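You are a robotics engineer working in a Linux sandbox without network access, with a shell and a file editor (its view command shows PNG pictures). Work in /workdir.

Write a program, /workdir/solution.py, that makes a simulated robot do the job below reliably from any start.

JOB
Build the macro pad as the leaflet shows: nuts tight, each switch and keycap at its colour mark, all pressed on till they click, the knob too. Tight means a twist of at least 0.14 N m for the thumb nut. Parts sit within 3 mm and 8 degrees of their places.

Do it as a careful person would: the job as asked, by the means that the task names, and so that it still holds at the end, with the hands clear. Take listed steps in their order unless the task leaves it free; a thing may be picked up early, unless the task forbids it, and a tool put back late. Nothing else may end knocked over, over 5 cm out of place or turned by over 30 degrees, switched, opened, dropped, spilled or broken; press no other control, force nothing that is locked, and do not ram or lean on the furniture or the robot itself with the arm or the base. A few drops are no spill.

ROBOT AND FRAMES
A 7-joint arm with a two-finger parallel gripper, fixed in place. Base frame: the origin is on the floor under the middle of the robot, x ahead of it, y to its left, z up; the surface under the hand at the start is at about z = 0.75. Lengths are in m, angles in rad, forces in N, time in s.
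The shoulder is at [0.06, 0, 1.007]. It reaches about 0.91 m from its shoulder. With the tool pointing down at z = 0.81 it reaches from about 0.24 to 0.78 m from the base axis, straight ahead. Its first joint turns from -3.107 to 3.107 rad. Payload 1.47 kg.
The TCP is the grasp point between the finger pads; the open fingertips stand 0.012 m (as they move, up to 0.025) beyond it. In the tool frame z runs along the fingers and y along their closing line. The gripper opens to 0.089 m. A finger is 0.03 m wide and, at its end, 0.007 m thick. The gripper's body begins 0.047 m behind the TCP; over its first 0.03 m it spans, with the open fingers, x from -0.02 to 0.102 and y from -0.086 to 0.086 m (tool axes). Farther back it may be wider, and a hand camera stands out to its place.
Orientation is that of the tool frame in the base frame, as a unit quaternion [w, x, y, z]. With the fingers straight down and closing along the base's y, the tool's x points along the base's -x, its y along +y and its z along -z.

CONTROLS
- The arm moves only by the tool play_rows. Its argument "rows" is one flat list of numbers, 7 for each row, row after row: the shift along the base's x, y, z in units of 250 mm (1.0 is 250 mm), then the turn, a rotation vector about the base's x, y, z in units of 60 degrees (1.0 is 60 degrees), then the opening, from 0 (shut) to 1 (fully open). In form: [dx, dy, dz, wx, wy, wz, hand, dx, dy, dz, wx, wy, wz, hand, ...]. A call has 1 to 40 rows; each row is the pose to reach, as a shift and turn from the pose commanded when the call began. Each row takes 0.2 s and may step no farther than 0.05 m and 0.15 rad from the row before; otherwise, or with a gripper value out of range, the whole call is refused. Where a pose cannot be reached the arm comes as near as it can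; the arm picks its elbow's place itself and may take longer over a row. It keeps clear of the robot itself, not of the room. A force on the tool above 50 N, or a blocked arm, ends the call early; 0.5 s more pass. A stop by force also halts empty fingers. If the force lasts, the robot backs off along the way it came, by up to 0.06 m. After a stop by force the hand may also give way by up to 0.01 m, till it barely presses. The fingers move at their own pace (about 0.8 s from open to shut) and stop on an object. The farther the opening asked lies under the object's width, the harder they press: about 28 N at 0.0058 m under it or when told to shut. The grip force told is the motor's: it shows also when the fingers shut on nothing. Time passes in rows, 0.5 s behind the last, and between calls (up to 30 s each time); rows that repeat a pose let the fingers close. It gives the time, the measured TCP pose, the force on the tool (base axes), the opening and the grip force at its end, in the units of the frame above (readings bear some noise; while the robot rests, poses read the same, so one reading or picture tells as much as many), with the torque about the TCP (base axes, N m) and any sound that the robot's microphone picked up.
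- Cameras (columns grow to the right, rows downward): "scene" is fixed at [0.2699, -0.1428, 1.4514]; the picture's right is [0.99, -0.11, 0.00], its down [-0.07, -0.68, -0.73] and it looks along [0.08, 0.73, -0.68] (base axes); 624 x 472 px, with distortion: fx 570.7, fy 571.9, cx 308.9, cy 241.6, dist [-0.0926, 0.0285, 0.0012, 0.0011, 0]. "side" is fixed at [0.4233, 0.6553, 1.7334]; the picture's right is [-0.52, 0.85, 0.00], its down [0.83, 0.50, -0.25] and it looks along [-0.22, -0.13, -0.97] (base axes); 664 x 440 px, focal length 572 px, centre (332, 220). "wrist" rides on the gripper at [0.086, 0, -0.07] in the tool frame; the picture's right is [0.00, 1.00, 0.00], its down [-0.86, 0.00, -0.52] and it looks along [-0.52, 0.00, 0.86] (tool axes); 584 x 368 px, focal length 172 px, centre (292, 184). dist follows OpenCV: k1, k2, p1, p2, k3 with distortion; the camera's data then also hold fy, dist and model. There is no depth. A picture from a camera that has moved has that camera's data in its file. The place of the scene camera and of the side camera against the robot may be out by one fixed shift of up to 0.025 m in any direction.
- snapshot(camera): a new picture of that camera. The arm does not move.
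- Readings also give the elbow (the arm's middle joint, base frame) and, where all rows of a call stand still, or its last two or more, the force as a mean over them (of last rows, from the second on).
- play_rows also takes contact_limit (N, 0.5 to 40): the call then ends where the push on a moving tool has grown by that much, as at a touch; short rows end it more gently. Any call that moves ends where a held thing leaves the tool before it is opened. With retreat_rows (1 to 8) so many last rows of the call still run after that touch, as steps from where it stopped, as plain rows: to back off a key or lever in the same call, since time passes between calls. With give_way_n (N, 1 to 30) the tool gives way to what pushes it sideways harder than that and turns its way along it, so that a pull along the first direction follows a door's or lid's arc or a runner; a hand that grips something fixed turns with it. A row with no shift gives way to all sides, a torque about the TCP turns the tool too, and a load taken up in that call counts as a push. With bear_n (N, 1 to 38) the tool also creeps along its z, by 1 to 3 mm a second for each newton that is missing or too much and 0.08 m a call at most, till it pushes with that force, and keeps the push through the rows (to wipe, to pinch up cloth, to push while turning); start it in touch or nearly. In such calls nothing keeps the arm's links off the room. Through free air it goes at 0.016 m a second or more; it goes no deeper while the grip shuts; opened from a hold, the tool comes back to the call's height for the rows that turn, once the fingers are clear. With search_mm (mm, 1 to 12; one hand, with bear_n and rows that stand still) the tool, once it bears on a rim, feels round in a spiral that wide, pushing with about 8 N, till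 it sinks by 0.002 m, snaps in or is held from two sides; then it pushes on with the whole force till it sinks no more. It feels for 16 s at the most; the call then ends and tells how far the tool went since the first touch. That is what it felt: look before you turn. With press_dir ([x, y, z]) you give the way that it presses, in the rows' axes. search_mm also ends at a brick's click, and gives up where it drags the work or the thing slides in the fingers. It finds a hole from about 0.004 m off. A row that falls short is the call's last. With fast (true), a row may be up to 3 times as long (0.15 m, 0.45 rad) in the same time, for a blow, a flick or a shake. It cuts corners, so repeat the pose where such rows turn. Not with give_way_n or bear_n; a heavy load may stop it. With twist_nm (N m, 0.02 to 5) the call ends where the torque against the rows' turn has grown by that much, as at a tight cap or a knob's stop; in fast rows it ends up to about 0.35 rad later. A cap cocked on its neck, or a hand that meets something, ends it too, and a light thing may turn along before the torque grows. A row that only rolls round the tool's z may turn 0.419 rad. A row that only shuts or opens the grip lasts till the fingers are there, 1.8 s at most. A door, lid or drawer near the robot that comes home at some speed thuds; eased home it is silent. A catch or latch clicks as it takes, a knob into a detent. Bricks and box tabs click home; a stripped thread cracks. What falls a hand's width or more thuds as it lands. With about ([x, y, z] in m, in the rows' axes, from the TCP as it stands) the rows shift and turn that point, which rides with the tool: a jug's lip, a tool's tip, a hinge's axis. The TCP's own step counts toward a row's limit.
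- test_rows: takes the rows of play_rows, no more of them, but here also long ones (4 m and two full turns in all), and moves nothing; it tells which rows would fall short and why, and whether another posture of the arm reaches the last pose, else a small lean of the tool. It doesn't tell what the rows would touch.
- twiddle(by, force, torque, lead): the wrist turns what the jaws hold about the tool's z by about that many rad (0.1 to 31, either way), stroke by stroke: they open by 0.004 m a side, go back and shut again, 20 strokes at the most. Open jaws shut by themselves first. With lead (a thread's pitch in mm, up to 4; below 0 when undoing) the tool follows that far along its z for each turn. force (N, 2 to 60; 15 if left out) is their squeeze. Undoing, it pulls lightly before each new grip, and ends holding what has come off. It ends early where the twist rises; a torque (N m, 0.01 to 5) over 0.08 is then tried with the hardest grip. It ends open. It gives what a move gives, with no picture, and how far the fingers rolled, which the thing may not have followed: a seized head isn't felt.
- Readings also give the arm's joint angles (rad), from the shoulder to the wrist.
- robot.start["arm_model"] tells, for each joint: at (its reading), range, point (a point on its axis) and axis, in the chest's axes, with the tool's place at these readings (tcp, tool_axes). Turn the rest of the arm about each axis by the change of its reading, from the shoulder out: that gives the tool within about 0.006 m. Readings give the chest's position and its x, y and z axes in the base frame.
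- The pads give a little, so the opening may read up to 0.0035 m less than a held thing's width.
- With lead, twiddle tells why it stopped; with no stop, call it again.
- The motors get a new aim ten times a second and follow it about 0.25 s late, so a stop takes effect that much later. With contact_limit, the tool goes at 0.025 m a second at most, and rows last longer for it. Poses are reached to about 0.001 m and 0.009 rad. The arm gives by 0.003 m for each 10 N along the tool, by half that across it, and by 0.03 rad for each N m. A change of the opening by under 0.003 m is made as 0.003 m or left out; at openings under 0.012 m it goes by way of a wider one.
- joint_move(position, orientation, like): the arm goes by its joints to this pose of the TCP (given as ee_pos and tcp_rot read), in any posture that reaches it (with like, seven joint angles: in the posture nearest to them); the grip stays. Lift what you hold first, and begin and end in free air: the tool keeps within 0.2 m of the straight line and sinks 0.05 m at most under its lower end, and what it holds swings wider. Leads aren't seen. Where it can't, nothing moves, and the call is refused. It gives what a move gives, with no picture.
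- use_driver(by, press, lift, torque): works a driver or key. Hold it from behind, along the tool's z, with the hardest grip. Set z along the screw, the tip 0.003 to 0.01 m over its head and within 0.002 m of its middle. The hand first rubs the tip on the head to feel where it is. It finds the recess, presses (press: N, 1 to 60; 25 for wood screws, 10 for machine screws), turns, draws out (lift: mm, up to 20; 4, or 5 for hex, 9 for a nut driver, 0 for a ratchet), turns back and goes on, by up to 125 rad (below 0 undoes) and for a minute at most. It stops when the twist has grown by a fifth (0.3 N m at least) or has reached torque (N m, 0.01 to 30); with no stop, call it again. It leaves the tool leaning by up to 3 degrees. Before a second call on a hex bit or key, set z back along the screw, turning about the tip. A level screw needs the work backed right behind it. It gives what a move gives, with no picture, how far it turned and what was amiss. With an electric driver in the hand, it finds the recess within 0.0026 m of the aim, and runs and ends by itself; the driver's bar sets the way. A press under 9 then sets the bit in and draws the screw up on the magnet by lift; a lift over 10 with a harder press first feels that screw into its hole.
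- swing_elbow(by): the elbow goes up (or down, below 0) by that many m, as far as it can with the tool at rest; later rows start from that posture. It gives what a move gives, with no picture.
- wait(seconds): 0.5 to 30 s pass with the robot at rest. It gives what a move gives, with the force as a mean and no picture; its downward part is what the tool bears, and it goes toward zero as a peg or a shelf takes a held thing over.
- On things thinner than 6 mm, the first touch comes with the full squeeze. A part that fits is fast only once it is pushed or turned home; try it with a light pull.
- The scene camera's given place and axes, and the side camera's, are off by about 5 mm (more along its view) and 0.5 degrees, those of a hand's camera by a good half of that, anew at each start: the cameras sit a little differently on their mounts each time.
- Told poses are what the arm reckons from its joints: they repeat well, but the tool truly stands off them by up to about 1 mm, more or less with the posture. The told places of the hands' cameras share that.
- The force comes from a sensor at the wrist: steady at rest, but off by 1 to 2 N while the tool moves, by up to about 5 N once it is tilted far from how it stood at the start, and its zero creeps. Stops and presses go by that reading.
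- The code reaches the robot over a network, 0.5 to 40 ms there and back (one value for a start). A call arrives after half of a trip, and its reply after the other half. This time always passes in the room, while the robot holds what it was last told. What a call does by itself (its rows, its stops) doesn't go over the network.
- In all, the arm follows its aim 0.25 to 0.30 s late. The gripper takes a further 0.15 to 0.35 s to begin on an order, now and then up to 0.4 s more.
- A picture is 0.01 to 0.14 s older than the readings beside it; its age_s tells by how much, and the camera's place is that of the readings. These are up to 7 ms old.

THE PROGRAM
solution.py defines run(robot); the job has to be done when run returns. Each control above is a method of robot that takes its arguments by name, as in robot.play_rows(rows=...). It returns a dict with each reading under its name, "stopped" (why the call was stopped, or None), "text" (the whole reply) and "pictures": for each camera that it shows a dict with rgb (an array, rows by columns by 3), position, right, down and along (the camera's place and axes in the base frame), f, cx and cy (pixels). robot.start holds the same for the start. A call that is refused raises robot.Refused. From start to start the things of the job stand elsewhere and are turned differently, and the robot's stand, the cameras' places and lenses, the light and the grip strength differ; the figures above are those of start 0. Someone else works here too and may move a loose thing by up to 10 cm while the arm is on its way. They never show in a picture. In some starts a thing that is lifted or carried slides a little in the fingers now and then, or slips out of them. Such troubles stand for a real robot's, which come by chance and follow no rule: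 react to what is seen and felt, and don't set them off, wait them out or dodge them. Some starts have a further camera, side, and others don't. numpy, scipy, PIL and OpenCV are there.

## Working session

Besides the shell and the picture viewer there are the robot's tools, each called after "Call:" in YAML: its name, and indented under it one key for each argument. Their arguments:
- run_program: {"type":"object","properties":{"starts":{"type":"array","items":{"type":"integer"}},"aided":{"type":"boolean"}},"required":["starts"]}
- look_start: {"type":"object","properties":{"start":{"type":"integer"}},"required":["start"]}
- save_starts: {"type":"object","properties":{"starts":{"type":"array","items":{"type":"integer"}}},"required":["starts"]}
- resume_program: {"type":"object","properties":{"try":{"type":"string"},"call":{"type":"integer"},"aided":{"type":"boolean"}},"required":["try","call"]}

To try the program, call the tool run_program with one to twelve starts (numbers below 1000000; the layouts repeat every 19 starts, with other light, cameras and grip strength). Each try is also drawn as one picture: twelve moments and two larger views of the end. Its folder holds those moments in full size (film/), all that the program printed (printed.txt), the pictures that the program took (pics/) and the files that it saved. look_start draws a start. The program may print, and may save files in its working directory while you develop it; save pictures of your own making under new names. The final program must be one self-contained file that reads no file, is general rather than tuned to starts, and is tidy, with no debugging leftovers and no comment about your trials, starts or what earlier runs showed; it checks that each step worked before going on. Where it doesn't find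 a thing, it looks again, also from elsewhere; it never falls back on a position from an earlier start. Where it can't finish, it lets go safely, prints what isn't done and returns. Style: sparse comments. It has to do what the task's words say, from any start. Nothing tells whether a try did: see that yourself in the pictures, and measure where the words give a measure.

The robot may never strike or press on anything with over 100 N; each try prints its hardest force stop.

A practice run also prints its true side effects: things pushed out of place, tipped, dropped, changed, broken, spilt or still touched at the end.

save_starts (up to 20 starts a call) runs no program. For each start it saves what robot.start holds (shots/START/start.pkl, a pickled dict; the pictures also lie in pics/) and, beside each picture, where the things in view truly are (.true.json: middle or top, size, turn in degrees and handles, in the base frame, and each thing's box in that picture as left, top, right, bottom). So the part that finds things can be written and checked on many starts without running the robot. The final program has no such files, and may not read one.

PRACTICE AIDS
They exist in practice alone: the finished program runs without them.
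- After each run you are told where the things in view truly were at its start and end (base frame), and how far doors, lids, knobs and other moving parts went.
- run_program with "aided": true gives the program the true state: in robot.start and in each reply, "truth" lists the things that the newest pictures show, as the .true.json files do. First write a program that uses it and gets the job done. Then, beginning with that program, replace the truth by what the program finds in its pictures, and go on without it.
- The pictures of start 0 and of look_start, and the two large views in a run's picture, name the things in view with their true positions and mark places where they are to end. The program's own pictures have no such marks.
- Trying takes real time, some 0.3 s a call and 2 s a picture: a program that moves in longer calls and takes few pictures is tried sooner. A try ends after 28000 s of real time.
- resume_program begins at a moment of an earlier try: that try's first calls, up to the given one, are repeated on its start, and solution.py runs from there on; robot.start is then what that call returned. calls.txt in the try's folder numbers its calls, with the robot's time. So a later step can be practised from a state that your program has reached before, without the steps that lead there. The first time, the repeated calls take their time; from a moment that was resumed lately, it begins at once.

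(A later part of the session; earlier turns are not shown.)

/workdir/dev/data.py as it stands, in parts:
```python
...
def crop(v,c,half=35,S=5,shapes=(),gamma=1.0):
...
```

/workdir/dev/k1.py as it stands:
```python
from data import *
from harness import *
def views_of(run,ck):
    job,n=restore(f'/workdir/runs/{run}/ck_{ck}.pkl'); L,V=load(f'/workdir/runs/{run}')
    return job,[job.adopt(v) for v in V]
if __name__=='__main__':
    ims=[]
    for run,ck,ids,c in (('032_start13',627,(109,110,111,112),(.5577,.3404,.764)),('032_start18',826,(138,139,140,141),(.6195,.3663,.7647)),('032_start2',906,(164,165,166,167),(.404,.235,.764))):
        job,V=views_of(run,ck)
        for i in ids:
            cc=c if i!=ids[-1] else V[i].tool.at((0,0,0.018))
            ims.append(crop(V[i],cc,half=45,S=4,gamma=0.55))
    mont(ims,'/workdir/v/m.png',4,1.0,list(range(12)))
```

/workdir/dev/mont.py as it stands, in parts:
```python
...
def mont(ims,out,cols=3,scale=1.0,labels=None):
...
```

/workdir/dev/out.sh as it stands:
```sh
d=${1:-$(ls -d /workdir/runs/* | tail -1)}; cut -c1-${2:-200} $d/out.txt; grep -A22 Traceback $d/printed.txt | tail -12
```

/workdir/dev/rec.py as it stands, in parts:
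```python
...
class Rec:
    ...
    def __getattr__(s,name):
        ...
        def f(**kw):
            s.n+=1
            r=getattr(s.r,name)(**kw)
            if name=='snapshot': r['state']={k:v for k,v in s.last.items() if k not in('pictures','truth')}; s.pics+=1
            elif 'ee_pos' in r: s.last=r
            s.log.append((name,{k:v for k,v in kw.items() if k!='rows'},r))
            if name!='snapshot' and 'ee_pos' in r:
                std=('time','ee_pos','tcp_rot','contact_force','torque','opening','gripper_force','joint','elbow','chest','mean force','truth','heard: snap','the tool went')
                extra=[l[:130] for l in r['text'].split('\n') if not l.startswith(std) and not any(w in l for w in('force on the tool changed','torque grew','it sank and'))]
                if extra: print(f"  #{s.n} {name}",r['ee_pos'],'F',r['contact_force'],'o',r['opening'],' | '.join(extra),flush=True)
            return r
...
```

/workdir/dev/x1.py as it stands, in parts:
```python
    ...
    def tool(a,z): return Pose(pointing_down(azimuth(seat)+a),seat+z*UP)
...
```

```bash
cd /workdir; bash dev/out.sh runs/042_start130 130 | grep -v "touched\| pad \|twisted\|stroke" | cut -c1-125
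```

```text
241/2 confirm thumb nut 0.78 [499.8 412.2 760.1]y-119.2t[-3.2 4.1]
241/2 grasp False 8.24 0.69 21.4m 31.4m [9 -3.9 20]y156.5t[2 4.7]v
244/3 hover 0.60 [0 -0 -0]y0.0t[0 0]
247/3 gripped 22.0m 24.70 [0.2 -0.2 0.8] 0.3m
  #251 play_rows [0.4837, 0.3967, 0.7918] F [-0.4, 0.9, -0.6] o 0.022 the wrist leant on something, up to 44 N | hardest pres
  #252 play_rows [0.4837, 0.3967, 0.7919] F [-0.6, 0.7, 0.0] o 0.0499 hardest press of base, trunk or arm so far: 36 N | stop
  #253 play_rows [0.4837, 0.3967, 0.7919] F [-0.6, 0.7, -0.3] o 0.0499 hardest press of base, trunk or arm so far: 36 N | sto
  #254 play_rows [0.4841, 0.397, 0.8317] F [-0.2, 0.3, -0.6] o 0.0499 hardest press of base, trunk or arm so far: 36 N | stop
DROPPED thumb nut [500.2 412 761.2]y-89.5t[45.4 -48.7]
  #255 play_rows [0.3876, 0.3002, 0.9347] F [0.0, 0.7, 0.1] o 0.0499 hardest press of base, trunk or arm so far: 36 N | stops
  #256 joint_move [0.3869, 0.3009, 0.9356] F [0.2, 0.1, 0.4] o 0.0499 hardest press of base, trunk or arm so far: 36 N | stop
  #257 play_rows [0.3866, 0.2993, 0.9356] F [0.3, 0.1, 0.4] o 0.0499 hardest press of base, trunk or arm so far: 36 N | stops
  #258 play_rows [0.4481, 0.4186, 0.8279] F [0.0, 0.2, 1.0] o 0.0499 hardest press of base, trunk or arm so far: 36 N | stops
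  #260 play_rows [0.503, 0.3588, 0.8284] F [0.1, 0.0, 0.2] o 0.0499 hardest press of base, trunk or arm so far: 36 N | stops 
261/5 confirm thumb nut 0.74 [488.6 402.9 760.5]y0.0t[0 0]
LYING [488.6 402.9 760.6]y0.0t[0 0]
261/5 grasp True 0.0m 0.62 21.2m 31.2m [0 0 22]y135.0t[0 0]v
  #262 play_rows [0.4885, 0.403, 0.8289] F [0.1, -0.5, 0.3] o 0.0307 hardest press of base, trunk or arm so far: 36 N | stops
  #263 play_rows [0.4887, 0.4027, 0.8087] F [0.5, 0.2, 0.7] o 0.0307 hardest press of base, trunk or arm so far: 36 N | stops
264/6 hover 0.75 [0.2 0.1 0]y0.0t[0 0]
  #265 play_rows [0.4887, 0.4026, 0.7829] F [0.3, 0.3, 0.7] o 0.0307 hardest press of base, trunk or arm so far: 36 N | stops
  #266 play_rows [0.4886, 0.4024, 0.7827] F [0.2, 0.3, 0.6] o 0.022 hardest press of base, trunk or arm so far: 36 N | stops 
266/6 gripped 22.0m 24.90 [0.2 0.3 0.6] 0.3m
  #267 play_rows [0.4882, 0.4027, 0.8297] F [0.2, 0.4, 0.0] o 0.022 hardest press of base, trunk or arm so far: 36 N | stops 
268/7 set down [466.5 375.7 782.7]y42.7t[-0.1 0.1]v
  #269 play_rows [0.4665, 0.3756, 0.8313] F [0.3, 0.2, 0.2] o 0.022 hardest press of base, trunk or arm so far: 36 N | stops 
  #270 play_rows [0.4663, 0.3755, 0.7948] F [0.1, 0.3, 0.1] o 0.022 hardest press of base, trunk or arm so far: 36 N | stops 
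  #271 play_rows [0.4664, 0.375, 0.7823] F [-0.3, 0.0, 0.6] o 0.022 hardest press of base, trunk or arm so far: 36 N | stops 
  #272 play_rows [0.4664, 0.375, 0.7823] F [0.0, 0.3, 0.4] o 0.0313 hardest press of base, trunk or arm so far: 36 N | stops 
  #273 play_rows [0.4661, 0.3749, 0.8019] F [-0.1, 0.0, 0.2] o 0.0313 hardest press of base, trunk or arm so far: 36 N | stop
  #274 play_rows [0.4661, 0.3746, 0.8289] F [0.1, 0.4, 0.1] o 0.0313 hardest press of base, trunk or arm so far: 36 N | stops
INVERTED thumb nut
  #275 play_rows [0.3191, 0.3574, 0.8289] F [-0.1, 0.1, 0.1] o 0.0499 hardest press of base, trunk or arm so far: 36 N | stop
  #277 play_rows [0.2491, 0.3989, 0.8288] F [0.3, 0.3, 0.5] o 0.0499 hardest press of base, trunk or arm so far: 36 N | stops
278/9 confirm red switch 0.83 [300.3 407.6 763.9]y45.0t[0 0]
278/9 grasp False 8.00 0.39 15.5m 25.5m [0 0 23.2]y90.0t[0 0]v
  #279 play_rows [0.2998, 0.4077, 0.8281] F [0.1, 0.4, 0.5] o 0.0252 hardest press of base, trunk or arm so far: 36 N | stops
  #280 play_rows [0.3003, 0.4075, 0.8118] F [0.2, 0.1, 0.6] o 0.0252 hardest press of base, trunk or arm so far: 36 N | stops
281/10 hover 0.74 [0.2 -0.9 0]y0.0t[0 0]
  #282 play_rows [0.3008, 0.4073, 0.7864] F [0.0, 0.2, 0.2] o 0.0252 hardest press of base, trunk or arm so far: 36 N | stops
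  #283 play_rows [0.3009, 0.4074, 0.7864] F [0.3, 0.4, 0.4] o 0.0157 hardest press of base, trunk or arm so far: 36 N | stops
283/10 gripped 15.7m 25.20 [0.3 0.4 0.4] 0.2m
  #284 play_rows [0.3006, 0.4076, 0.8345] F [0.6, 0.4, 0.5] o 0.0157 hardest press of base, trunk or arm so far: 36 N | stops
  #285 play_rows [0.2893, 0.3876, 0.8261] F [-0.3, 0.8, -0.2] o 0.0157 hardest press of base, trunk or arm so far: 36 N | sto
  #286 play_rows [0.2894, 0.3875, 0.8009] F [-0.2, 0.9, -0.3] o 0.0157 hardest press of base, trunk or arm so far: 36 N | sto
  #287 play_rows [0.2894, 0.3881, 0.7807] F [0.0, 0.5, 0.0] o 0.0157 hardest press of base, trunk or arm so far: 36 N | stops
  #288 play_rows [0.2893, 0.3882, 0.7809] F [-0.5, 0.8, 0.6] o 0.0496 hardest press of base, trunk or arm so far: 36 N | stop
  #289 play_rows [0.2893, 0.3882, 0.7809] F [-0.5, 0.5, 0.4] o 0.0496 hardest press of base, trunk or arm so far: 36 N | stop
  #290 play_rows [0.2895, 0.3881, 0.8208] F [-0.2, 0.8, -0.1] o 0.0496 hardest press of base, trunk or arm so far: 36 N | sto
DROPPED red switch [300.5 407 764.3]y-30.5t[60.7 -35.7]
  #291 play_rows [0.2895, 0.388, 0.8262] F [-0.3, 0.4, 0.1] o 0.0496 hardest press of base, trunk or arm so far: 36 N | stops
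  #292 play_rows [0.289, 0.388, 0.9362] F [-0.2, 0.9, -0.1] o 0.0496 hardest press of base, trunk or arm so far: 36 N | stops
  #293 joint_move [0.2895, 0.3878, 0.9357] F [0.4, -0.1, 0.6] o 0.0496 hardest press of base, trunk or arm so far: 36 N | sto
  #294 play_rows [0.2897, 0.3879, 0.9343] F [0.1, 0.2, 0.4] o 0.0496 hardest press of base, trunk or arm so far: 36 N | stops
  #295 play_rows [0.2481, 0.399, 0.8288] F [-0.2, 0.0, 1.1] o 0.0496 hardest press of base, trunk or arm so far: 36 N | stops
  #297 play_rows [0.3191, 0.3573, 0.829] F [0.5, 0.0, 0.6] o 0.0496 hardest press of base, trunk or arm so far: 36 N | stops 
298/12 confirm red switch 0.68 [297.4 402.9 762.5]y-31.0t[72.6 -43.7]
LYING [297.4 402.9 762.5]y-31.0t[72.6 -43.7]
298/12 grasp False 8.31 0.68 15.6m 25.6m [0.2 -19.1 6.3]y-90.0t[-84.7 -0.8]
  #299 play_rows [0.3017, 0.4101, 0.8289] F [0.3, 0.0, 0.7] o 0.0255 hardest press of base, trunk or arm so far: 36 N | stops
  #300 play_rows [0.301, 0.4098, 0.8065] F [0.2, 0.0, 0.5] o 0.0255 hardest press of base, trunk or arm so far: 36 N | stops 
301/13 hover 0.47 [0.1 -0 0.2]y-0.0t[0 -0.1]
  #302 play_rows [0.3016, 0.4099, 0.7812] F [-0.4, -0.1, 1.1] o 0.0255 hardest press of base, trunk or arm so far: 36 N | sto
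  #303 play_rows [0.3018, 0.41, 0.7813] F [-0.2, -0.3, 0.7] o 0.0255 hardest press of base, trunk or arm so far: 36 N | stops
  #304 play_rows [0.3018, 0.41, 0.7814] F [0.3, 0.0, 0.9] o 0.0157 hardest press of base, trunk or arm so far: 36 N | stops s
304/13 gripped 15.7m 24.90 [0.3 0 0.9] -0.3m
  #305 play_rows [0.3016, 0.4094, 0.829] F [0.0, 0.0, 0.4] o 0.0157 hardest press of base, trunk or arm so far: 36 N | stops 
306/14 set down [297.6 400.3 781]y59.3t[54.2 -32.2]v
  #307 play_rows [0.2973, 0.4008, 0.8295] F [-0.3, 0.9, 0.1] o 0.0157 hardest press of base, trunk or arm so far: 36 N | stop
  #308 play_rows [0.2976, 0.4007, 0.7927] F [-0.3, 1.0, 0.0] o 0.0157 hardest press of base, trunk or arm so far: 36 N | stop
  #309 play_rows [0.2979, 0.4002, 0.7808] F [0.2, 0.8, 0.7] o 0.0157 hardest press of base, trunk or arm so far: 36 N | stops
  #310 play_rows [0.2979, 0.4002, 0.7809] F [0.2, 0.9, 0.6] o 0.0249 hardest press of base, trunk or arm so far: 36 N | stops
  #311 play_rows [0.2879, 0.3853, 0.7902] F [-0.6, 0.9, 0.1] o 0.0249 hardest press of base, trunk or arm so far: 36 N | stop
  #312 play_rows [0.2884, 0.3853, 0.8287] F [-0.4, 0.4, 0.2] o 0.0249 hardest press of base, trunk or arm so far: 36 N | stop
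INVERTED red switch
CK 312
-- thumb nut call 312 84s
  #313 play_rows [0.2888, 0.385, 0.9359] F [-0.6, 0.6, 0.0] o 0.0249 hardest press of base, trunk or arm so far: 36 N | stops
  #314 joint_move [0.2891, 0.3849, 0.9354] F [0.0, 0.5, 0.6] o 0.0249 hardest press of base, trunk or arm so far: 36 N | stop
  #315 play_rows [0.2879, 0.3854, 0.9352] F [0.2, 0.2, 0.7] o 0.0249 hardest press of base, trunk or arm so far: 36 N | stops
  #316 play_rows [0.4689, 0.3225, 0.8283] F [0.2, 0.3, 1.1] o 0.0496 hardest press of base, trunk or arm so far: 36 N | stops
  #318 play_rows [0.4143, 0.3819, 0.8285] F [0.3, 0.1, 0.8] o 0.0496 hardest press of base, trunk or arm so far: 36 N | stops
319/16 confirm thumb nut 0.87 [466.5 375.9 761.1]y0.0t[0 0]
319/16 grasp True 0.0m 0.62 21.5m 31.5m [0 0 22]y90.0t[0 0]v
  #320 play_rows [0.4664, 0.3757, 0.8291] F [0.1, -0.1, 0.8] o 0.0316 hardest press of base, trunk or arm so far: 36 N | stop
  #321 play_rows [0.4661, 0.3763, 0.8083] F [-0.4, 0.0, 0.6] o 0.0316 hardest press of base, trunk or arm so far: 36 N | stop
322/17 hover 0.87 [-0.1 -0 0]y0.0t[0 0]
  #323 play_rows [0.4657, 0.3761, 0.7824] F [0.2, 0.0, 0.5] o 0.0316 hardest press of base, trunk or arm so far: 36 N | stops
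  #324 play_rows [0.4657, 0.3761, 0.7825] F [0.4, 0.0, 0.8] o 0.0212 hardest press of base, trunk or arm so far: 36 N | stops
324/17 gripped 21.2m 24.80 [0.4 0 0.8] -0.2m
  #325 play_rows [0.4658, 0.3762, 0.7905] F [0.2, 0.2, -0.1] o 0.0212 hardest press of base, trunk or arm so far: 36 N | stop
  #326 play_rows [0.4664, 0.3759, 0.8302] F [-0.1, 0.2, 0.1] o 0.0212 hardest press of base, trunk or arm so far: 36 N | stop
  #327 play_rows [0.2171, 0.5598, 0.83] F [0.0, 0.1, 0.2] o 0.0212 hardest press of base, trunk or arm so far: 36 N | stops s
  #328 play_rows [0.217, 0.5594, 0.8143] F [0.2, 0.3, 0.3] o 0.0212 hardest press of base, trunk or arm so far: 36 N | stops 
329/18 in hand 0.66 [-0.9 0.1 -0.9]y0.0t[0 -0]
  #330 play_rows [0.2172, 0.5599, 0.8297] F [0.2, 0.2, 0.2] o 0.0212 hardest press of base, trunk or arm so far: 36 N | stops
  #331 play_rows [0.2514, 0.5944, 0.8288] F [0.0, 0.4, 0.1] o 0.0212 hardest press of base, trunk or arm so far: 36 N | stops
  #332 play_rows [0.2512, 0.5945, 0.8138] F [0.3, 0.0, 0.5] o 0.0212 hardest press of base, trunk or arm so far: 36 N | stops
  #333 play_rows [0.2514, 0.5948, 0.8124] F [0.1, 0.0, 1.4] o 0.0212 hardest press of base, trunk or arm so far: 36 N | stops
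333/18 nut on -1.4m [0.1 0 1.4]
  #334 play_rows [0.2514, 0.5949, 0.8124] F [-0.1, 0.0, 3.3] o 0.0212 hardest press of base, trunk or arm so far: 36 N | stop
334/18 pushed -1.4m [-0.4 0 2.8]
  #335 play_rows [0.2526, 0.5956, 0.81] F [-0.3, -2.4, 0.4] o 0.0212 hardest press of base, trunk or arm so far: 36 N | stops
  #336 play_rows [0.2533, 0.5931, 0.8105] F [-0.1, -2.9, 0.9] o 0.0212 hardest press of base, trunk or arm so far: 36 N | sto
336/18 turned 0.5m [-0.4 -2.9 0.4]
  #337 play_rows [0.2529, 0.5949, 0.813] F [0.1, -0.4, 0.3] o 0.0212 hardest press of base, trunk or arm so far: 36 N | stops
337/18 pull [-0.2 -0.4 -0.2]
  #338 play_rows [0.2533, 0.5947, 0.8148] F [0.0, 0.1, 0.3] o 0.0212 hardest press of base, trunk or arm so far: 36 N | stops
338/18 pull [-0.3 0.1 -0.2]
  #339 play_rows [0.2532, 0.5946, 0.817] F [0.3, 0.0, 0.4] o 0.0212 hardest press of base, trunk or arm so far: 36 N | stops 
339/18 pull [0 0 -0.1]
  #340 play_rows [0.2532, 0.5947, 0.8188] F [-0.1, -0.1, 0.0] o 0.0212 hardest press of base, trunk or arm so far: 36 N | sto
340/18 pull [-0.4 -0.1 -0.5]
  #341 play_rows [0.2526, 0.5942, 0.8291] F [0.1, 0.3, 0.5] o 0.0212 hardest press of base, trunk or arm so far: 36 N | stops
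  #342 play_rows [0.2315, 0.5736, 0.8303] F [0.2, 0.1, 0.6] o 0.0212 hardest press of base, trunk or arm so far: 36 N | stops
  #343 play_rows [0.2159, 0.5585, 0.8297] F [0.4, 0.5, 0.3] o 0.0212 hardest press of base, trunk or arm so far: 36 N | stops
  #344 play_rows [0.2161, 0.5592, 0.8139] F [-0.2, -0.3, 0.5] o 0.0212 hardest press of base, trunk or arm so far: 36 N | sto
345/19 in hand 0.65 [-0.1 0.2 -0.2]y0.0t[0 -0]
  #346 play_rows [0.2158, 0.5584, 0.8295] F [0.1, 0.2, 0.0] o 0.0212 hardest press of base, trunk or arm so far: 36 N | stops
  #347 play_rows [0.2526, 0.5942, 0.8296] F [0.4, 0.1, 0.1] o 0.0212 hardest press of base, trunk or arm so far: 36 N | stops
  #348 play_rows [0.2526, 0.5942, 0.8134] F [0.0, 0.1, 0.6] o 0.0212 hardest press of base, trunk or arm so far: 36 N | stops
  #349 play_rows [0.2526, 0.5942, 0.8136] F [0.2, -0.2, 0.6] o 0.0212 hardest press of base, trunk or arm so far: 36 N | stop
  #350 play_rows [0.2516, 0.5938, 0.8134] F [0.3, 0.0, 0.4] o 0.0212 hardest press of base, trunk or arm so far: 36 N | stops
  #351 play_rows [0.2517, 0.5941, 0.8123] F [0.1, 0.1, 1.0] o 0.0212 hardest press of base, trunk or arm so far: 36 N | stops
351/19 nut on -1.4m [0.1 0.1 1]
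  #352 play_rows [0.2518, 0.5942, 0.8123] F [0.1, -0.2, 3.4] o 0.0212 hardest press of base, trunk or arm so far: 36 N | stop
352/19 pushed -1.4m [-0.2 -0.2 3]
  #353 play_rows [0.2529, 0.5955, 0.8098] F [-0.5, -2.6, 0.6] o 0.0212 hardest press of base, trunk or arm so far: 36 N | sto
  #354 play_rows [0.2536, 0.5932, 0.8105] F [-1.1, -3.7, 1.1] o 0.0212 hardest press of base, trunk or arm so far: 36 N | sto
354/19 turned 0.4m [-1.4 -3.7 0.7]
  #355 play_rows [0.2535, 0.5932, 0.811] F [-0.8, -2.8, -0.7] o 0.0212 hardest press of base, trunk or arm so far: 36 N | sto
355/19 pull [-1.1 -2.8 -1.1]
  #356 play_rows [0.2545, 0.594, 0.8149] F [0.1, -0.1, 0.4] o 0.0212 hardest press of base, trunk or arm so far: 36 N | stops
356/19 pull [-0.2 -0.1 0]
  #357 play_rows [0.2543, 0.5941, 0.8167] F [0.1, -0.1, 0.1] o 0.0212 hardest press of base, trunk or arm so far: 36 N | stop
357/19 pull [-0.2 -0.1 -0.3]
  #358 play_rows [0.2545, 0.594, 0.8184] F [0.2, -0.2, 0.4] o 0.0212 hardest press of base, trunk or arm so far: 36 N | stops
358/19 pull [-0.1 -0.2 0]
  #359 play_rows [0.2536, 0.5945, 0.8292] F [0.0, -0.1, 0.1] o 0.0212 hardest press of base, trunk or arm so far: 36 N | stop
  #360 play_rows [0.2324, 0.5729, 0.8294] F [0.7, 0.2, 0.3] o 0.0212 hardest press of base, trunk or arm so far: 36 N | stops
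  #361 play_rows [0.2161, 0.559, 0.8294] F [0.0, 0.1, 0.3] o 0.0212 hardest press of base, trunk or arm so far: 36 N | stops 
  #362 play_rows [0.2155, 0.5586, 0.8136] F [0.0, 0.3, 0.6] o 0.0212 hardest press of base, trunk or arm so far: 36 N | stops
363/20 in hand 0.65 [0 0 -0.1]y0.0t[0 -0]
  #364 play_rows [0.2154, 0.5585, 0.83] F [-0.1, 0.4, 0.0] o 0.0212 hardest press of base, trunk or arm so far: 36 N | stops 
  #365 play_rows [0.2491, 0.5941, 0.8292] F [-0.3, 0.0, 0.4] o 0.0212 hardest press of base, trunk or arm so far: 36 N | stop
  #366 play_rows [0.2491, 0.5941, 0.8127] F [0.0, 0.1, 0.6] o 0.0212 hardest press of base, trunk or arm so far: 36 N | stops
  #367 play_rows [0.2494, 0.5943, 0.812] F [0.1, -0.2, 0.9] o 0.0212 hardest press of base, trunk or arm so far: 36 N | stops
367/20 nut on -1.2m [0.1 -0.2 0.9]
  #368 play_rows [0.2494, 0.5944, 0.812] F [0.1, -0.4, 3.0] o 0.0212 hardest press of base, trunk or arm so far: 36 N | stops
368/20 pushed -1.2m [0.1 -0.5 2.4]
  #369 play_rows [0.2504, 0.596, 0.812] F [-0.7, -0.2, 3.8] o 0.0212 hardest press of base, trunk or arm so far: 36 N | stops
  #370 play_rows [0.2518, 0.594, 0.8119] F [0.1, 0.3, 3.5] o 0.0212 hardest press of base, trunk or arm so far: 36 N | stops 
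< truncated lines 153-1469 >
...361 play_rows [0.2517, 0.5965, 0.8153] F [0.8, 1.2, 0.9] o 0.0212 hardest press of base, trunk or arm so far: 36 N | stop
1361/111 pull [-0.1 0.1 -0.3]
  #1362 play_rows [0.2512, 0.5967, 0.8171] F [0.9, 1.0, 0.8] o 0.0212 hardest press of base, trunk or arm so far: 36 N | stop
1362/111 pull [0 -0.1 -0.4]
  #1363 play_rows [0.2512, 0.5967, 0.8191] F [0.8, 1.0, 1.0] o 0.0212 hardest press of base, trunk or arm so far: 36 N | stop
1363/111 pull [-0.1 -0.1 -0.2]
  #1364 play_rows [0.2508, 0.5962, 0.83] F [0.8, 1.0, 0.7] o 0.0212 hardest press of base, trunk or arm so far: 36 N | stops 
  #1365 play_rows [0.2296, 0.5748, 0.8296] F [1.1, 0.5, 0.7] o 0.0212 hardest press of base, trunk or arm so far: 36 N | stop
  #1366 play_rows [0.2154, 0.5601, 0.8299] F [0.8, 0.9, 0.9] o 0.0212 hardest press of base, trunk or arm so far: 36 N | stop
  #1367 play_rows [0.2145, 0.5591, 0.8139] F [0.8, 0.8, 1.3] o 0.0212 hardest press of base, trunk or arm so far: 36 N | stop
1368/112 in hand 0.65 [-0.3 -0.1 -0.4]y-0.0t[0 0]
  #1369 play_rows [0.2147, 0.5589, 0.8292] F [0.9, 1.0, 0.5] o 0.0212 hardest press of base, trunk or arm so far: 36 N | stop
  #1370 play_rows [0.2503, 0.5927, 0.8295] F [0.9, 0.7, 1.0] o 0.0212 hardest press of base, trunk or arm so far: 36 N | stop
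  #1371 play_rows [0.2508, 0.593, 0.8132] F [0.8, 0.9, 1.2] o 0.0212 hardest press of base, trunk or arm so far: 36 N | stops
  #1372 play_rows [0.2505, 0.5924, 0.8142] F [0.8, 1.2, 1.3] o 0.0212 hardest press of base, trunk or arm so far: 36 N | stop
  #1373 play_rows [0.2505, 0.5927, 0.8135] F [0.7, 1.2, 1.2] o 0.0212 hardest press of base, trunk or arm so far: 36 N | stop
  #1374 play_rows [0.2505, 0.5928, 0.8049] F [1.1, 0.9, 1.5] o 0.0212 hardest press of base, trunk or arm so far: 36 N | stop
  #1375 play_rows [0.2504, 0.5926, 0.8297] F [0.7, 1.1, 1.3] o 0.0212 hardest press of base, trunk or arm so far: 36 N | stop
1376/113 in hand 0.58 [0.1 -0.1 0.1]y-0.0t[0 0]
1376/113 set down [226.3 518.1 781.8]y72.2t[0 -0]v
  #1377 play_rows [0.2263, 0.5178, 0.8302] F [0.6, 1.5, 0.8] o 0.0212 hardest press of base, trunk or arm so far: 36 N | stop
  #1378 play_rows [0.2264, 0.5179, 0.7936] F [1.1, 1.3, 1.3] o 0.0212 hardest press of base, trunk or arm so far: 36 N | stop
  #1379 play_rows [0.2265, 0.5185, 0.7818] F [1.0, 0.7, 1.4] o 0.0212 hardest press of base, trunk or arm so far: 36 N | stop
  #1380 play_rows [0.2265, 0.5186, 0.7818] F [0.9, 0.9, 1.6] o 0.0304 hardest press of base, trunk or arm so far: 36 N | stop
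  #1381 play_rows [0.2259, 0.518, 0.8021] F [0.8, 1.1, 1.4] o 0.0304 hardest press of base, trunk or arm so far: 36 N | stops
  #1382 play_rows [0.2265, 0.518, 0.8297] F [0.5, 1.1, 1.1] o 0.0304 hardest press of base, trunk or arm so far: 36 N | stops
-- thumb nut call 1382 1561s
  #1383 play_rows [0.1868, 0.4846, 0.8285] F [0.8, 1.1, 1.1] o 0.0496 hardest press of base, trunk or arm so far: 36 N | stop
  #1385 play_rows [0.2391, 0.4679, 0.829] F [0.9, 0.9, 1.5] o 0.0496 hardest press of base, trunk or arm so far: 36 N | stops
1386/115 confirm thumb nut 0.74 [226.3 519 760.1]y0.0t[0 0]
1386/115 grasp True 0.0m 0.62 21.5m 31.5m [0 0 22]y0.0t[0 0]v
  #1387 play_rows [0.2266, 0.519, 0.8282] F [0.9, 0.9, 1.4] o 0.0316 hardest press of base, trunk or arm so far: 36 N | stops
  #1388 play_rows [0.2266, 0.5192, 0.8086] F [0.7, 1.0, 1.4] o 0.0316 hardest press of base, trunk or arm so far: 36 N | stop
1389/116 hover 0.86 [0.1 0.1 0]y0.0t[0 0]
  #1390 play_rows [0.2266, 0.519, 0.7828] F [0.6, 1.1, 1.1] o 0.0316 hardest press of base, trunk or arm so far: 36 N | stops
  #1391 play_rows [0.2266, 0.519, 0.783] F [0.8, 1.2, 1.9] o 0.022 hardest press of base, trunk or arm so far: 36 N | stops s
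1391/116 gripped 22.0m 24.60 [0.8 1.2 1.9] 0.2m
  #1392 play_rows [0.2259, 0.5191, 0.7906] F [0.8, 1.1, 0.9] o 0.022 hardest press of base, trunk or arm so far: 36 N | stops
  #1393 play_rows [0.2265, 0.5194, 0.8313] F [0.8, 1.2, 0.7] o 0.022 hardest press of base, trunk or arm so far: 36 N | stops
  #1394 play_rows [0.2179, 0.5482, 0.8305] F [1.1, 1.5, 0.8] o 0.022 hardest press of base, trunk or arm so far: 36 N | stops
  #1395 play_rows [0.2155, 0.559, 0.8302] F [1.2, 1.3, 1.0] o 0.022 hardest press of base, trunk or arm so far: 36 N | stops 
  #1396 play_rows [0.2156, 0.5595, 0.8155] F [0.9, 1.0, 0.9] o 0.022 hardest press of base, trunk or arm so far: 36 N | stops
1397/117 in hand 0.70 [-0.4 0 -0.4]y-0.0t[-0 0]
  #1398 play_rows [0.2156, 0.5591, 0.8303] F [0.9, 1.1, 1.1] o 0.022 hardest press of base, trunk or arm so far: 36 N | stops
  #1399 play_rows [0.251, 0.5942, 0.8306] F [0.6, 1.5, 1.1] o 0.022 hardest press of base, trunk or arm so far: 36 N | stops 
  #1400 play_rows [0.2513, 0.5946, 0.814] F [0.7, 0.9, 1.0] o 0.022 hardest press of base, trunk or arm so far: 36 N | stops 
  #1401 play_rows [0.2515, 0.5949, 0.813] F [1.2, 1.2, 1.7] o 0.022 hardest press of base, trunk or arm so far: 36 N | stops 
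1401/117 nut on -1.0m [1.2 1.2 1.7]
  #1402 play_rows [0.2515, 0.5949, 0.813] F [0.9, 0.6, 4.0] o 0.022 hardest press of base, trunk or arm so far: 36 N | stops 
1402/117 pushed -1.0m [0.2 -0.3 3]
  #1403 play_rows [0.2518, 0.5958, 0.8125] F [1.3, 1.0, 3.8] o 0.022 hardest press of base, trunk or arm so far: 36 N | stops
  #1404 play_rows [0.2516, 0.5953, 0.8125] F [0.9, 0.2, 4.0] o 0.022 hardest press of base, trunk or arm so far: 36 N | stops
1404/117 turned -0.5m [0.2 -0.7 3]
  #1405 play_rows [0.2516, 0.5949, 0.8134] F [0.9, 1.0, 1.2] o 0.022 hardest press of base, trunk or arm so far: 36 N | stops
1405/117 pull [0.2 0.1 0.2]
  #1406 play_rows [0.2516, 0.5951, 0.8156] F [1.0, 0.9, 1.3] o 0.022 hardest press of base, trunk or arm so far: 36 N | stops
1406/117 pull [0.3 0 0.3]
  #1407 play_rows [0.2521, 0.5944, 0.8175] F [0.9, 1.1, 1.1] o 0.022 hardest press of base, trunk or arm so far: 36 N | stops
1407/117 pull [0.2 0.2 0.1]
  #1408 play_rows [0.2522, 0.5944, 0.8193] F [0.6, 0.8, 0.7] o 0.022 hardest press of base, trunk or arm so far: 36 N | stops
1408/117 pull [-0.1 -0.1 -0.3]
  #1409 play_rows [0.2522, 0.595, 0.8298] F [0.6, 0.9, 1.0] o 0.022 hardest press of base, trunk or arm so far: 36 N | stops 
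  #1410 play_rows [0.2306, 0.574, 0.8307] F [1.1, 0.6, 1.0] o 0.022 hardest press of base, trunk or arm so far: 36 N | stops 
  #1411 play_rows [0.2159, 0.5597, 0.8303] F [0.9, 0.9, 1.0] o 0.022 hardest press of base, trunk or arm so far: 36 N | stops
  #1412 play_rows [0.2159, 0.559, 0.8144] F [1.0, 1.2, 1.0] o 0.022 hardest press of base, trunk or arm so far: 36 N | stops 
1413/118 in hand 0.66 [0 0.2 -0]y0.0t[-0 -0]
  #1414 play_rows [0.2158, 0.559, 0.831] F [0.8, 0.7, 0.9] o 0.022 hardest press of base, trunk or arm so far: 36 N | stops s
  #1415 play_rows [0.2522, 0.5944, 0.8309] F [0.6, 0.8, 0.9] o 0.022 hardest press of base, trunk or arm so far: 36 N | stops
  #1416 play_rows [0.2524, 0.5949, 0.8147] F [0.7, 0.9, 1.0] o 0.022 hardest press of base, trunk or arm so far: 36 N | stops
  #1417 play_rows [0.2525, 0.5951, 0.8129] F [0.7, 1.2, 1.8] o 0.022 hardest press of base, trunk or arm so far: 36 N | stops
1417/118 nut on -1.0m [0.7 1.2 1.8]
  #1418 play_rows [0.2526, 0.5954, 0.8129] F [0.7, 1.3, 3.7] o 0.022 hardest press of base, trunk or arm so far: 36 N | stops
1418/118 pushed -1.0m [0 0.4 2.7]
  #1419 play_rows [0.253, 0.5956, 0.8124] F [1.1, 0.1, 4.3] o 0.022 hardest press of base, trunk or arm so far: 36 N | stops 
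  #1420 play_rows [0.2534, 0.595, 0.8122] F [1.4, 1.5, 4.2] o 0.022 hardest press of base, trunk or arm so far: 36 N | stops 
1420/118 turned -0.3m [0.7 0.6 3.2]
  #1421 play_rows [0.2534, 0.5949, 0.8129] F [0.8, 1.0, 0.9] o 0.022 hardest press of base, trunk or arm so far: 36 N | stops
1421/118 pull [0.1 0.1 -0.1]
  #1422 play_rows [0.2532, 0.5951, 0.8152] F [0.7, 1.3, 1.2] o 0.022 hardest press of base, trunk or arm so far: 36 N | stops
1422/118 pull [0 0.4 0.2]
  #1423 play_rows [0.2534, 0.5948, 0.8173] F [1.1, 1.2, 1.0] o 0.022 hardest press of base, trunk or arm so far: 36 N | stops
1423/118 pull [0.4 0.3 0]
  #1424 play_rows [0.2534, 0.5948, 0.819] F [0.7, 1.2, 1.0] o 0.022 hardest press of base, trunk or arm so far: 36 N | stops 
1424/118 pull [0 0.3 0]
  #1425 play_rows [0.2532, 0.5944, 0.8303] F [0.6, 0.9, 0.9] o 0.022 hardest press of base, trunk or arm so far: 36 N | stops
  #1426 play_rows [0.2305, 0.5741, 0.8304] F [0.8, 1.1, 1.1] o 0.022 hardest press of base, trunk or arm so far: 36 N | stops
  #1427 play_rows [0.2153, 0.5596, 0.8303] F [0.7, 0.9, 1.1] o 0.022 hardest press of base, trunk or arm so far: 36 N | stops
  #1428 play_rows [0.2156, 0.5594, 0.8138] F [0.6, 1.1, 1.1] o 0.022 hardest press of base, trunk or arm so far: 36 N | stops
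1429/119 in hand 0.65 [-0.1 0.1 -0.2]y0.0t[-0 0]
  #1430 play_rows [0.2157, 0.5593, 0.8302] F [0.9, 1.1, 1.2] o 0.022 hardest press of base, trunk or arm so far: 36 N | stops
  #1431 play_rows [0.2489, 0.5941, 0.8298] F [0.7, 0.9, 1.4] o 0.022 hardest press of base, trunk or arm so far: 36 N | stops
  #1432 play_rows [0.249, 0.5944, 0.8142] F [0.5, 1.1, 1.0] o 0.022 hardest press of base, trunk or arm so far: 36 N | stops 
  #1433 play_rows [0.2491, 0.5946, 0.8126] F [1.1, 0.9, 1.8] o 0.022 hardest press of base, trunk or arm so far: 36 N | stops
1433/119 nut on -0.9m [1.1 0.9 1.8]
  #1434 play_rows [0.2491, 0.5947, 0.8125] F [0.9, 0.7, 3.5] o 0.022 hardest press of base, trunk or arm so far: 36 N | stops
1434/119 pushed -0.8m [0.4 -0.4 2.5]
  #1435 play_rows [0.2497, 0.5962, 0.8123] F [0.9, 1.4, 4.0] o 0.022 hardest press of base, trunk or arm so far: 36 N | stops
  #1436 play_rows [0.2505, 0.5951, 0.8125] F [0.8, 0.9, 5.0] o 0.022 hardest press of base, trunk or arm so far: 36 N | stops
1436/119 turned -0.8m [0.3 -0.2 4]
  #1437 play_rows [0.2505, 0.5949, 0.8126] F [0.6, 1.1, 2.2] o 0.022 hardest press of base, trunk or arm so far: 36 N | stops
1437/119 pull [0.1 0 1.2]
  #1438 play_rows [0.2502, 0.5947, 0.8144] F [0.8, 1.1, 1.1] o 0.022 hardest press of base, trunk or arm so far: 36 N | stops
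1438/119 pull [0.3 0 0.1]
  #1439 play_rows [0.2504, 0.5948, 0.8175] F [0.8, 1.2, 1.2] o 0.022 hardest press of base, trunk or arm so far: 36 N | stops
1439/119 pull [0.3 0.1 0.2]
  #1440 play_rows [0.2503, 0.5947, 0.8191] F [1.1, 1.0, 0.9] o 0.022 hardest press of base, trunk or arm so far: 36 N | stops
1440/119 pull [0.6 -0.1 -0.1]
  #1441 play_rows [0.2494, 0.5953, 0.8308] F [1.0, 1.1, 1.1] o 0.022 hardest press of base, trunk or arm so far: 36 N | stops
  #1442 play_rows [0.2299, 0.5739, 0.8301] F [0.7, 0.8, 0.9] o 0.022 hardest press of base, trunk or arm so far: 36 N | stops
  #1443 play_rows [0.2152, 0.5596, 0.8303] F [0.8, 0.8, 1.1] o 0.022 hardest press of base, trunk or arm so far: 36 N | stops
  #1444 play_rows [0.2161, 0.559, 0.8142] F [0.8, 1.0, 1.3] o 0.022 hardest press of base, trunk or arm so far: 36 N | stops 
1445/120 in hand 0.65 [0.2 0.1 0]y0.0t[-0 0]
  #1446 play_rows [0.2156, 0.559, 0.8299] F [0.8, 1.0, 0.7] o 0.022 hardest press of base, trunk or arm so far: 36 N | stops 
  #1447 play_rows [0.2508, 0.5958, 0.8303] F [0.6, 1.2, 1.4] o 0.022 hardest press of base, trunk or arm so far: 36 N | stops
  #1448 play_rows [0.2511, 0.596, 0.814] F [0.8, 1.0, 1.2] o 0.022 hardest press of base, trunk or arm so far: 36 N | stops s
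  #1449 play_rows [0.2513, 0.5962, 0.8127] F [0.3, 0.9, 2.2] o 0.022 hardest press of base, trunk or arm so far: 36 N | stops
1449/120 nut on -1.0m [0.3 0.9 2.2]
  #1450 play_rows [0.2513, 0.5964, 0.8127] F [0.7, 1.0, 4.1] o 0.022 hardest press of base, trunk or arm so far: 36 N | stops
1450/120 pushed -1.0m [-0.1 0 2.9]
  #1451 play_rows [0.2511, 0.5973, 0.8123] F [1.6, 1.1, 3.8] o 0.022 hardest press of base, trunk or arm so far: 36 N | stops
  #1452 play_rows [0.2526, 0.5967, 0.8123] F [1.4, 0.9, 4.4] o 0.022 hardest press of base, trunk or arm so far: 36 N | stops
1452/120 turned -0.6m [0.6 -0.1 3.2]
  #1453 play_rows [0.2523, 0.5966, 0.8131] F [0.9, 1.0, 0.9] o 0.022 hardest press of base, trunk or arm so far: 36 N | stops
1453/120 pull [0.1 0 -0.3]
  #1454 play_rows [0.2523, 0.5968, 0.8153] F [0.9, 1.3, 1.3] o 0.022 hardest press of base, trunk or arm so far: 36 N | stops
1454/120 pull [0.1 0.3 0.1]
  #1455 play_rows [0.2522, 0.5968, 0.8171] F [0.6, 1.1, 1.3] o 0.022 hardest press of base, trunk or arm so far: 36 N | stops
1455/120 pull [-0.2 0.1 0.1]
  #1456 play_rows [0.2523, 0.5968, 0.8191] F [0.7, 1.4, 1.3] o 0.022 hardest press of base, trunk or arm so far: 36 N | stops
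1456/120 pull [-0.1 0.4 0.1]
  #1457 play_rows [0.2521, 0.5962, 0.8299] F [1.0, 1.1, 1.2] o 0.022 hardest press of base, trunk or arm so far: 36 N | stops
  #1458 play_rows [0.2307, 0.5752, 0.8307] F [1.0, 1.4, 1.1] o 0.022 hardest press of base, trunk or arm so far: 36 N | stops
  #1459 play_rows [0.2154, 0.5597, 0.831] F [0.7, 1.2, 1.1] o 0.022 hardest press of base, trunk or arm so far: 36 N | stops 
  #1460 play_rows [0.2159, 0.5593, 0.8139] F [0.9, 1.1, 1.3] o 0.022 hardest press of base, trunk or arm so far: 36 N | stops
1461/121 in hand 0.68 [-0 0 -0.1]y0.0t[-0 -0]
  #1462 play_rows [0.2156, 0.5588, 0.8301] F [0.8, 1.2, 1.0] o 0.022 hardest press of base, trunk or arm so far: 36 N | stops
  #1463 play_rows [0.2516, 0.593, 0.8296] F [0.8, 0.8, 1.1] o 0.022 hardest press of base, trunk or arm so far: 36 N | stops 
  #1464 play_rows [0.2513, 0.5942, 0.8142] F [0.8, 0.8, 1.2] o 0.022 hardest press of base, trunk or arm so far: 36 N | stops
  #1465 play_rows [0.2506, 0.5926, 0.8141] F [0.7, 1.1, 0.8] o 0.022 hardest press of base, trunk or arm so far: 36 N | stops
  #1466 play_rows [0.2505, 0.5928, 0.8141] F [0.8, 1.3, 1.1] o 0.022 hardest press of base, trunk or arm so far: 36 N | stops
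  #1467 play_rows [0.2509, 0.5933, 0.8065] F [0.7, 1.1, 1.0] o 0.022 hardest press of base, trunk or arm so far: 36 N | stops
  #1468 play_rows [0.251, 0.5924, 0.8303] F [1.1, 0.8, 1.1] o 0.022 hardest press of base, trunk or arm so far: 36 N | stops 
1469/122 in hand 0.60 [-0.1 0 -0.1]y0.0t[-0 -0]
1469/122 set down [226 517.9 782.1]y72.2t[-0.1 0]v
  #1470 play_rows [0.2261, 0.5185, 0.8303] F [0.7, 1.1, 0.8] o 0.022 hardest press of base, trunk or arm so far: 36 N | stops
  #1471 play_rows [0.2256, 0.5178, 0.794] F [0.6, 1.0, 1.1] o 0.022 hardest press of base, trunk or arm so far: 36 N | stops 
  #1472 play_rows [0.2262, 0.5179, 0.7824] F [0.6, 0.5, 1.8] o 0.022 hardest press of base, trunk or arm so far: 36 N | stops
  #1473 play_rows [0.2262, 0.5179, 0.7824] F [0.8, 1.1, 1.2] o 0.0307 hardest press of base, trunk or arm so far: 36 N | stop
  #1474 play_rows [0.2262, 0.5174, 0.8023] F [0.6, 0.7, 1.3] o 0.0307 hardest press of base, trunk or arm so far: 36 N | stop
  #1475 play_rows [0.2261, 0.5179, 0.8289] F [0.9, 1.0, 1.0] o 0.0307 hardest press of base, trunk or arm so far: 36 N | stop
STUCK the thumb nut won't go on
  #1476 play_rows [0.2261, 0.5178, 0.9558] F [0.8, 0.9, 1.4] o 0.0307 hardest press of base, trunk or arm so far: 36 N | stop
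end 1476 1715s
```

```bash
cd /workdir/dev; sed -i "s/std=('time',/std=('hardest press','time',/" rec.py; cat > y1.py <<'E'
from k1 import *
job,V=views_of('042_start130',312)
ims=[crop(V[i],c,half=30,S=5,gamma=0.8) for i,c in ((0,(.4998,.412,.765)),(1,(.4998,.412,.765)),(2,(.4998,.412,.765)),(3,(.4886,.403,.765)),(4,(.4886,.403,.765)),(5,(.4886,.403,.765)),(14,(.4665,.376,.765)),(15,(.4665,.376,.765)),(16,(.4665,.376,.765)))]
ims.append(crop(V[17],V[17].tool.at((0,0,0.022)),half=30,S=5,gamma=0.8))
job,V=views_of('035_start130',237)
import re
n=[int(re.match(r'\d+/(\d+)',l).group(1)) for l in open('/workdir/runs/035_start130/out.txt') if 'in hand' in l and 240<int(l.split('/')[0])<260][0]
ims.append(crop(V[n-1],V[n-1].tool.at((0,0,0.022)),half=30,S=5,gamma=0.8))
mont(ims,'/workdir/v/m.png',3,1.0,list(range(11)))
E
python3 y1.py; ls ../runs/042_start130/film | head -20
```

```text
00_0s.png
01_69s.png
02_136s.png
03_214s.png
04_336s.png
05_515s.png
06_786s.png
07_969s.png
08_1194s.png
09_1473s.png
10_1911s.png
11_2302s.png
```

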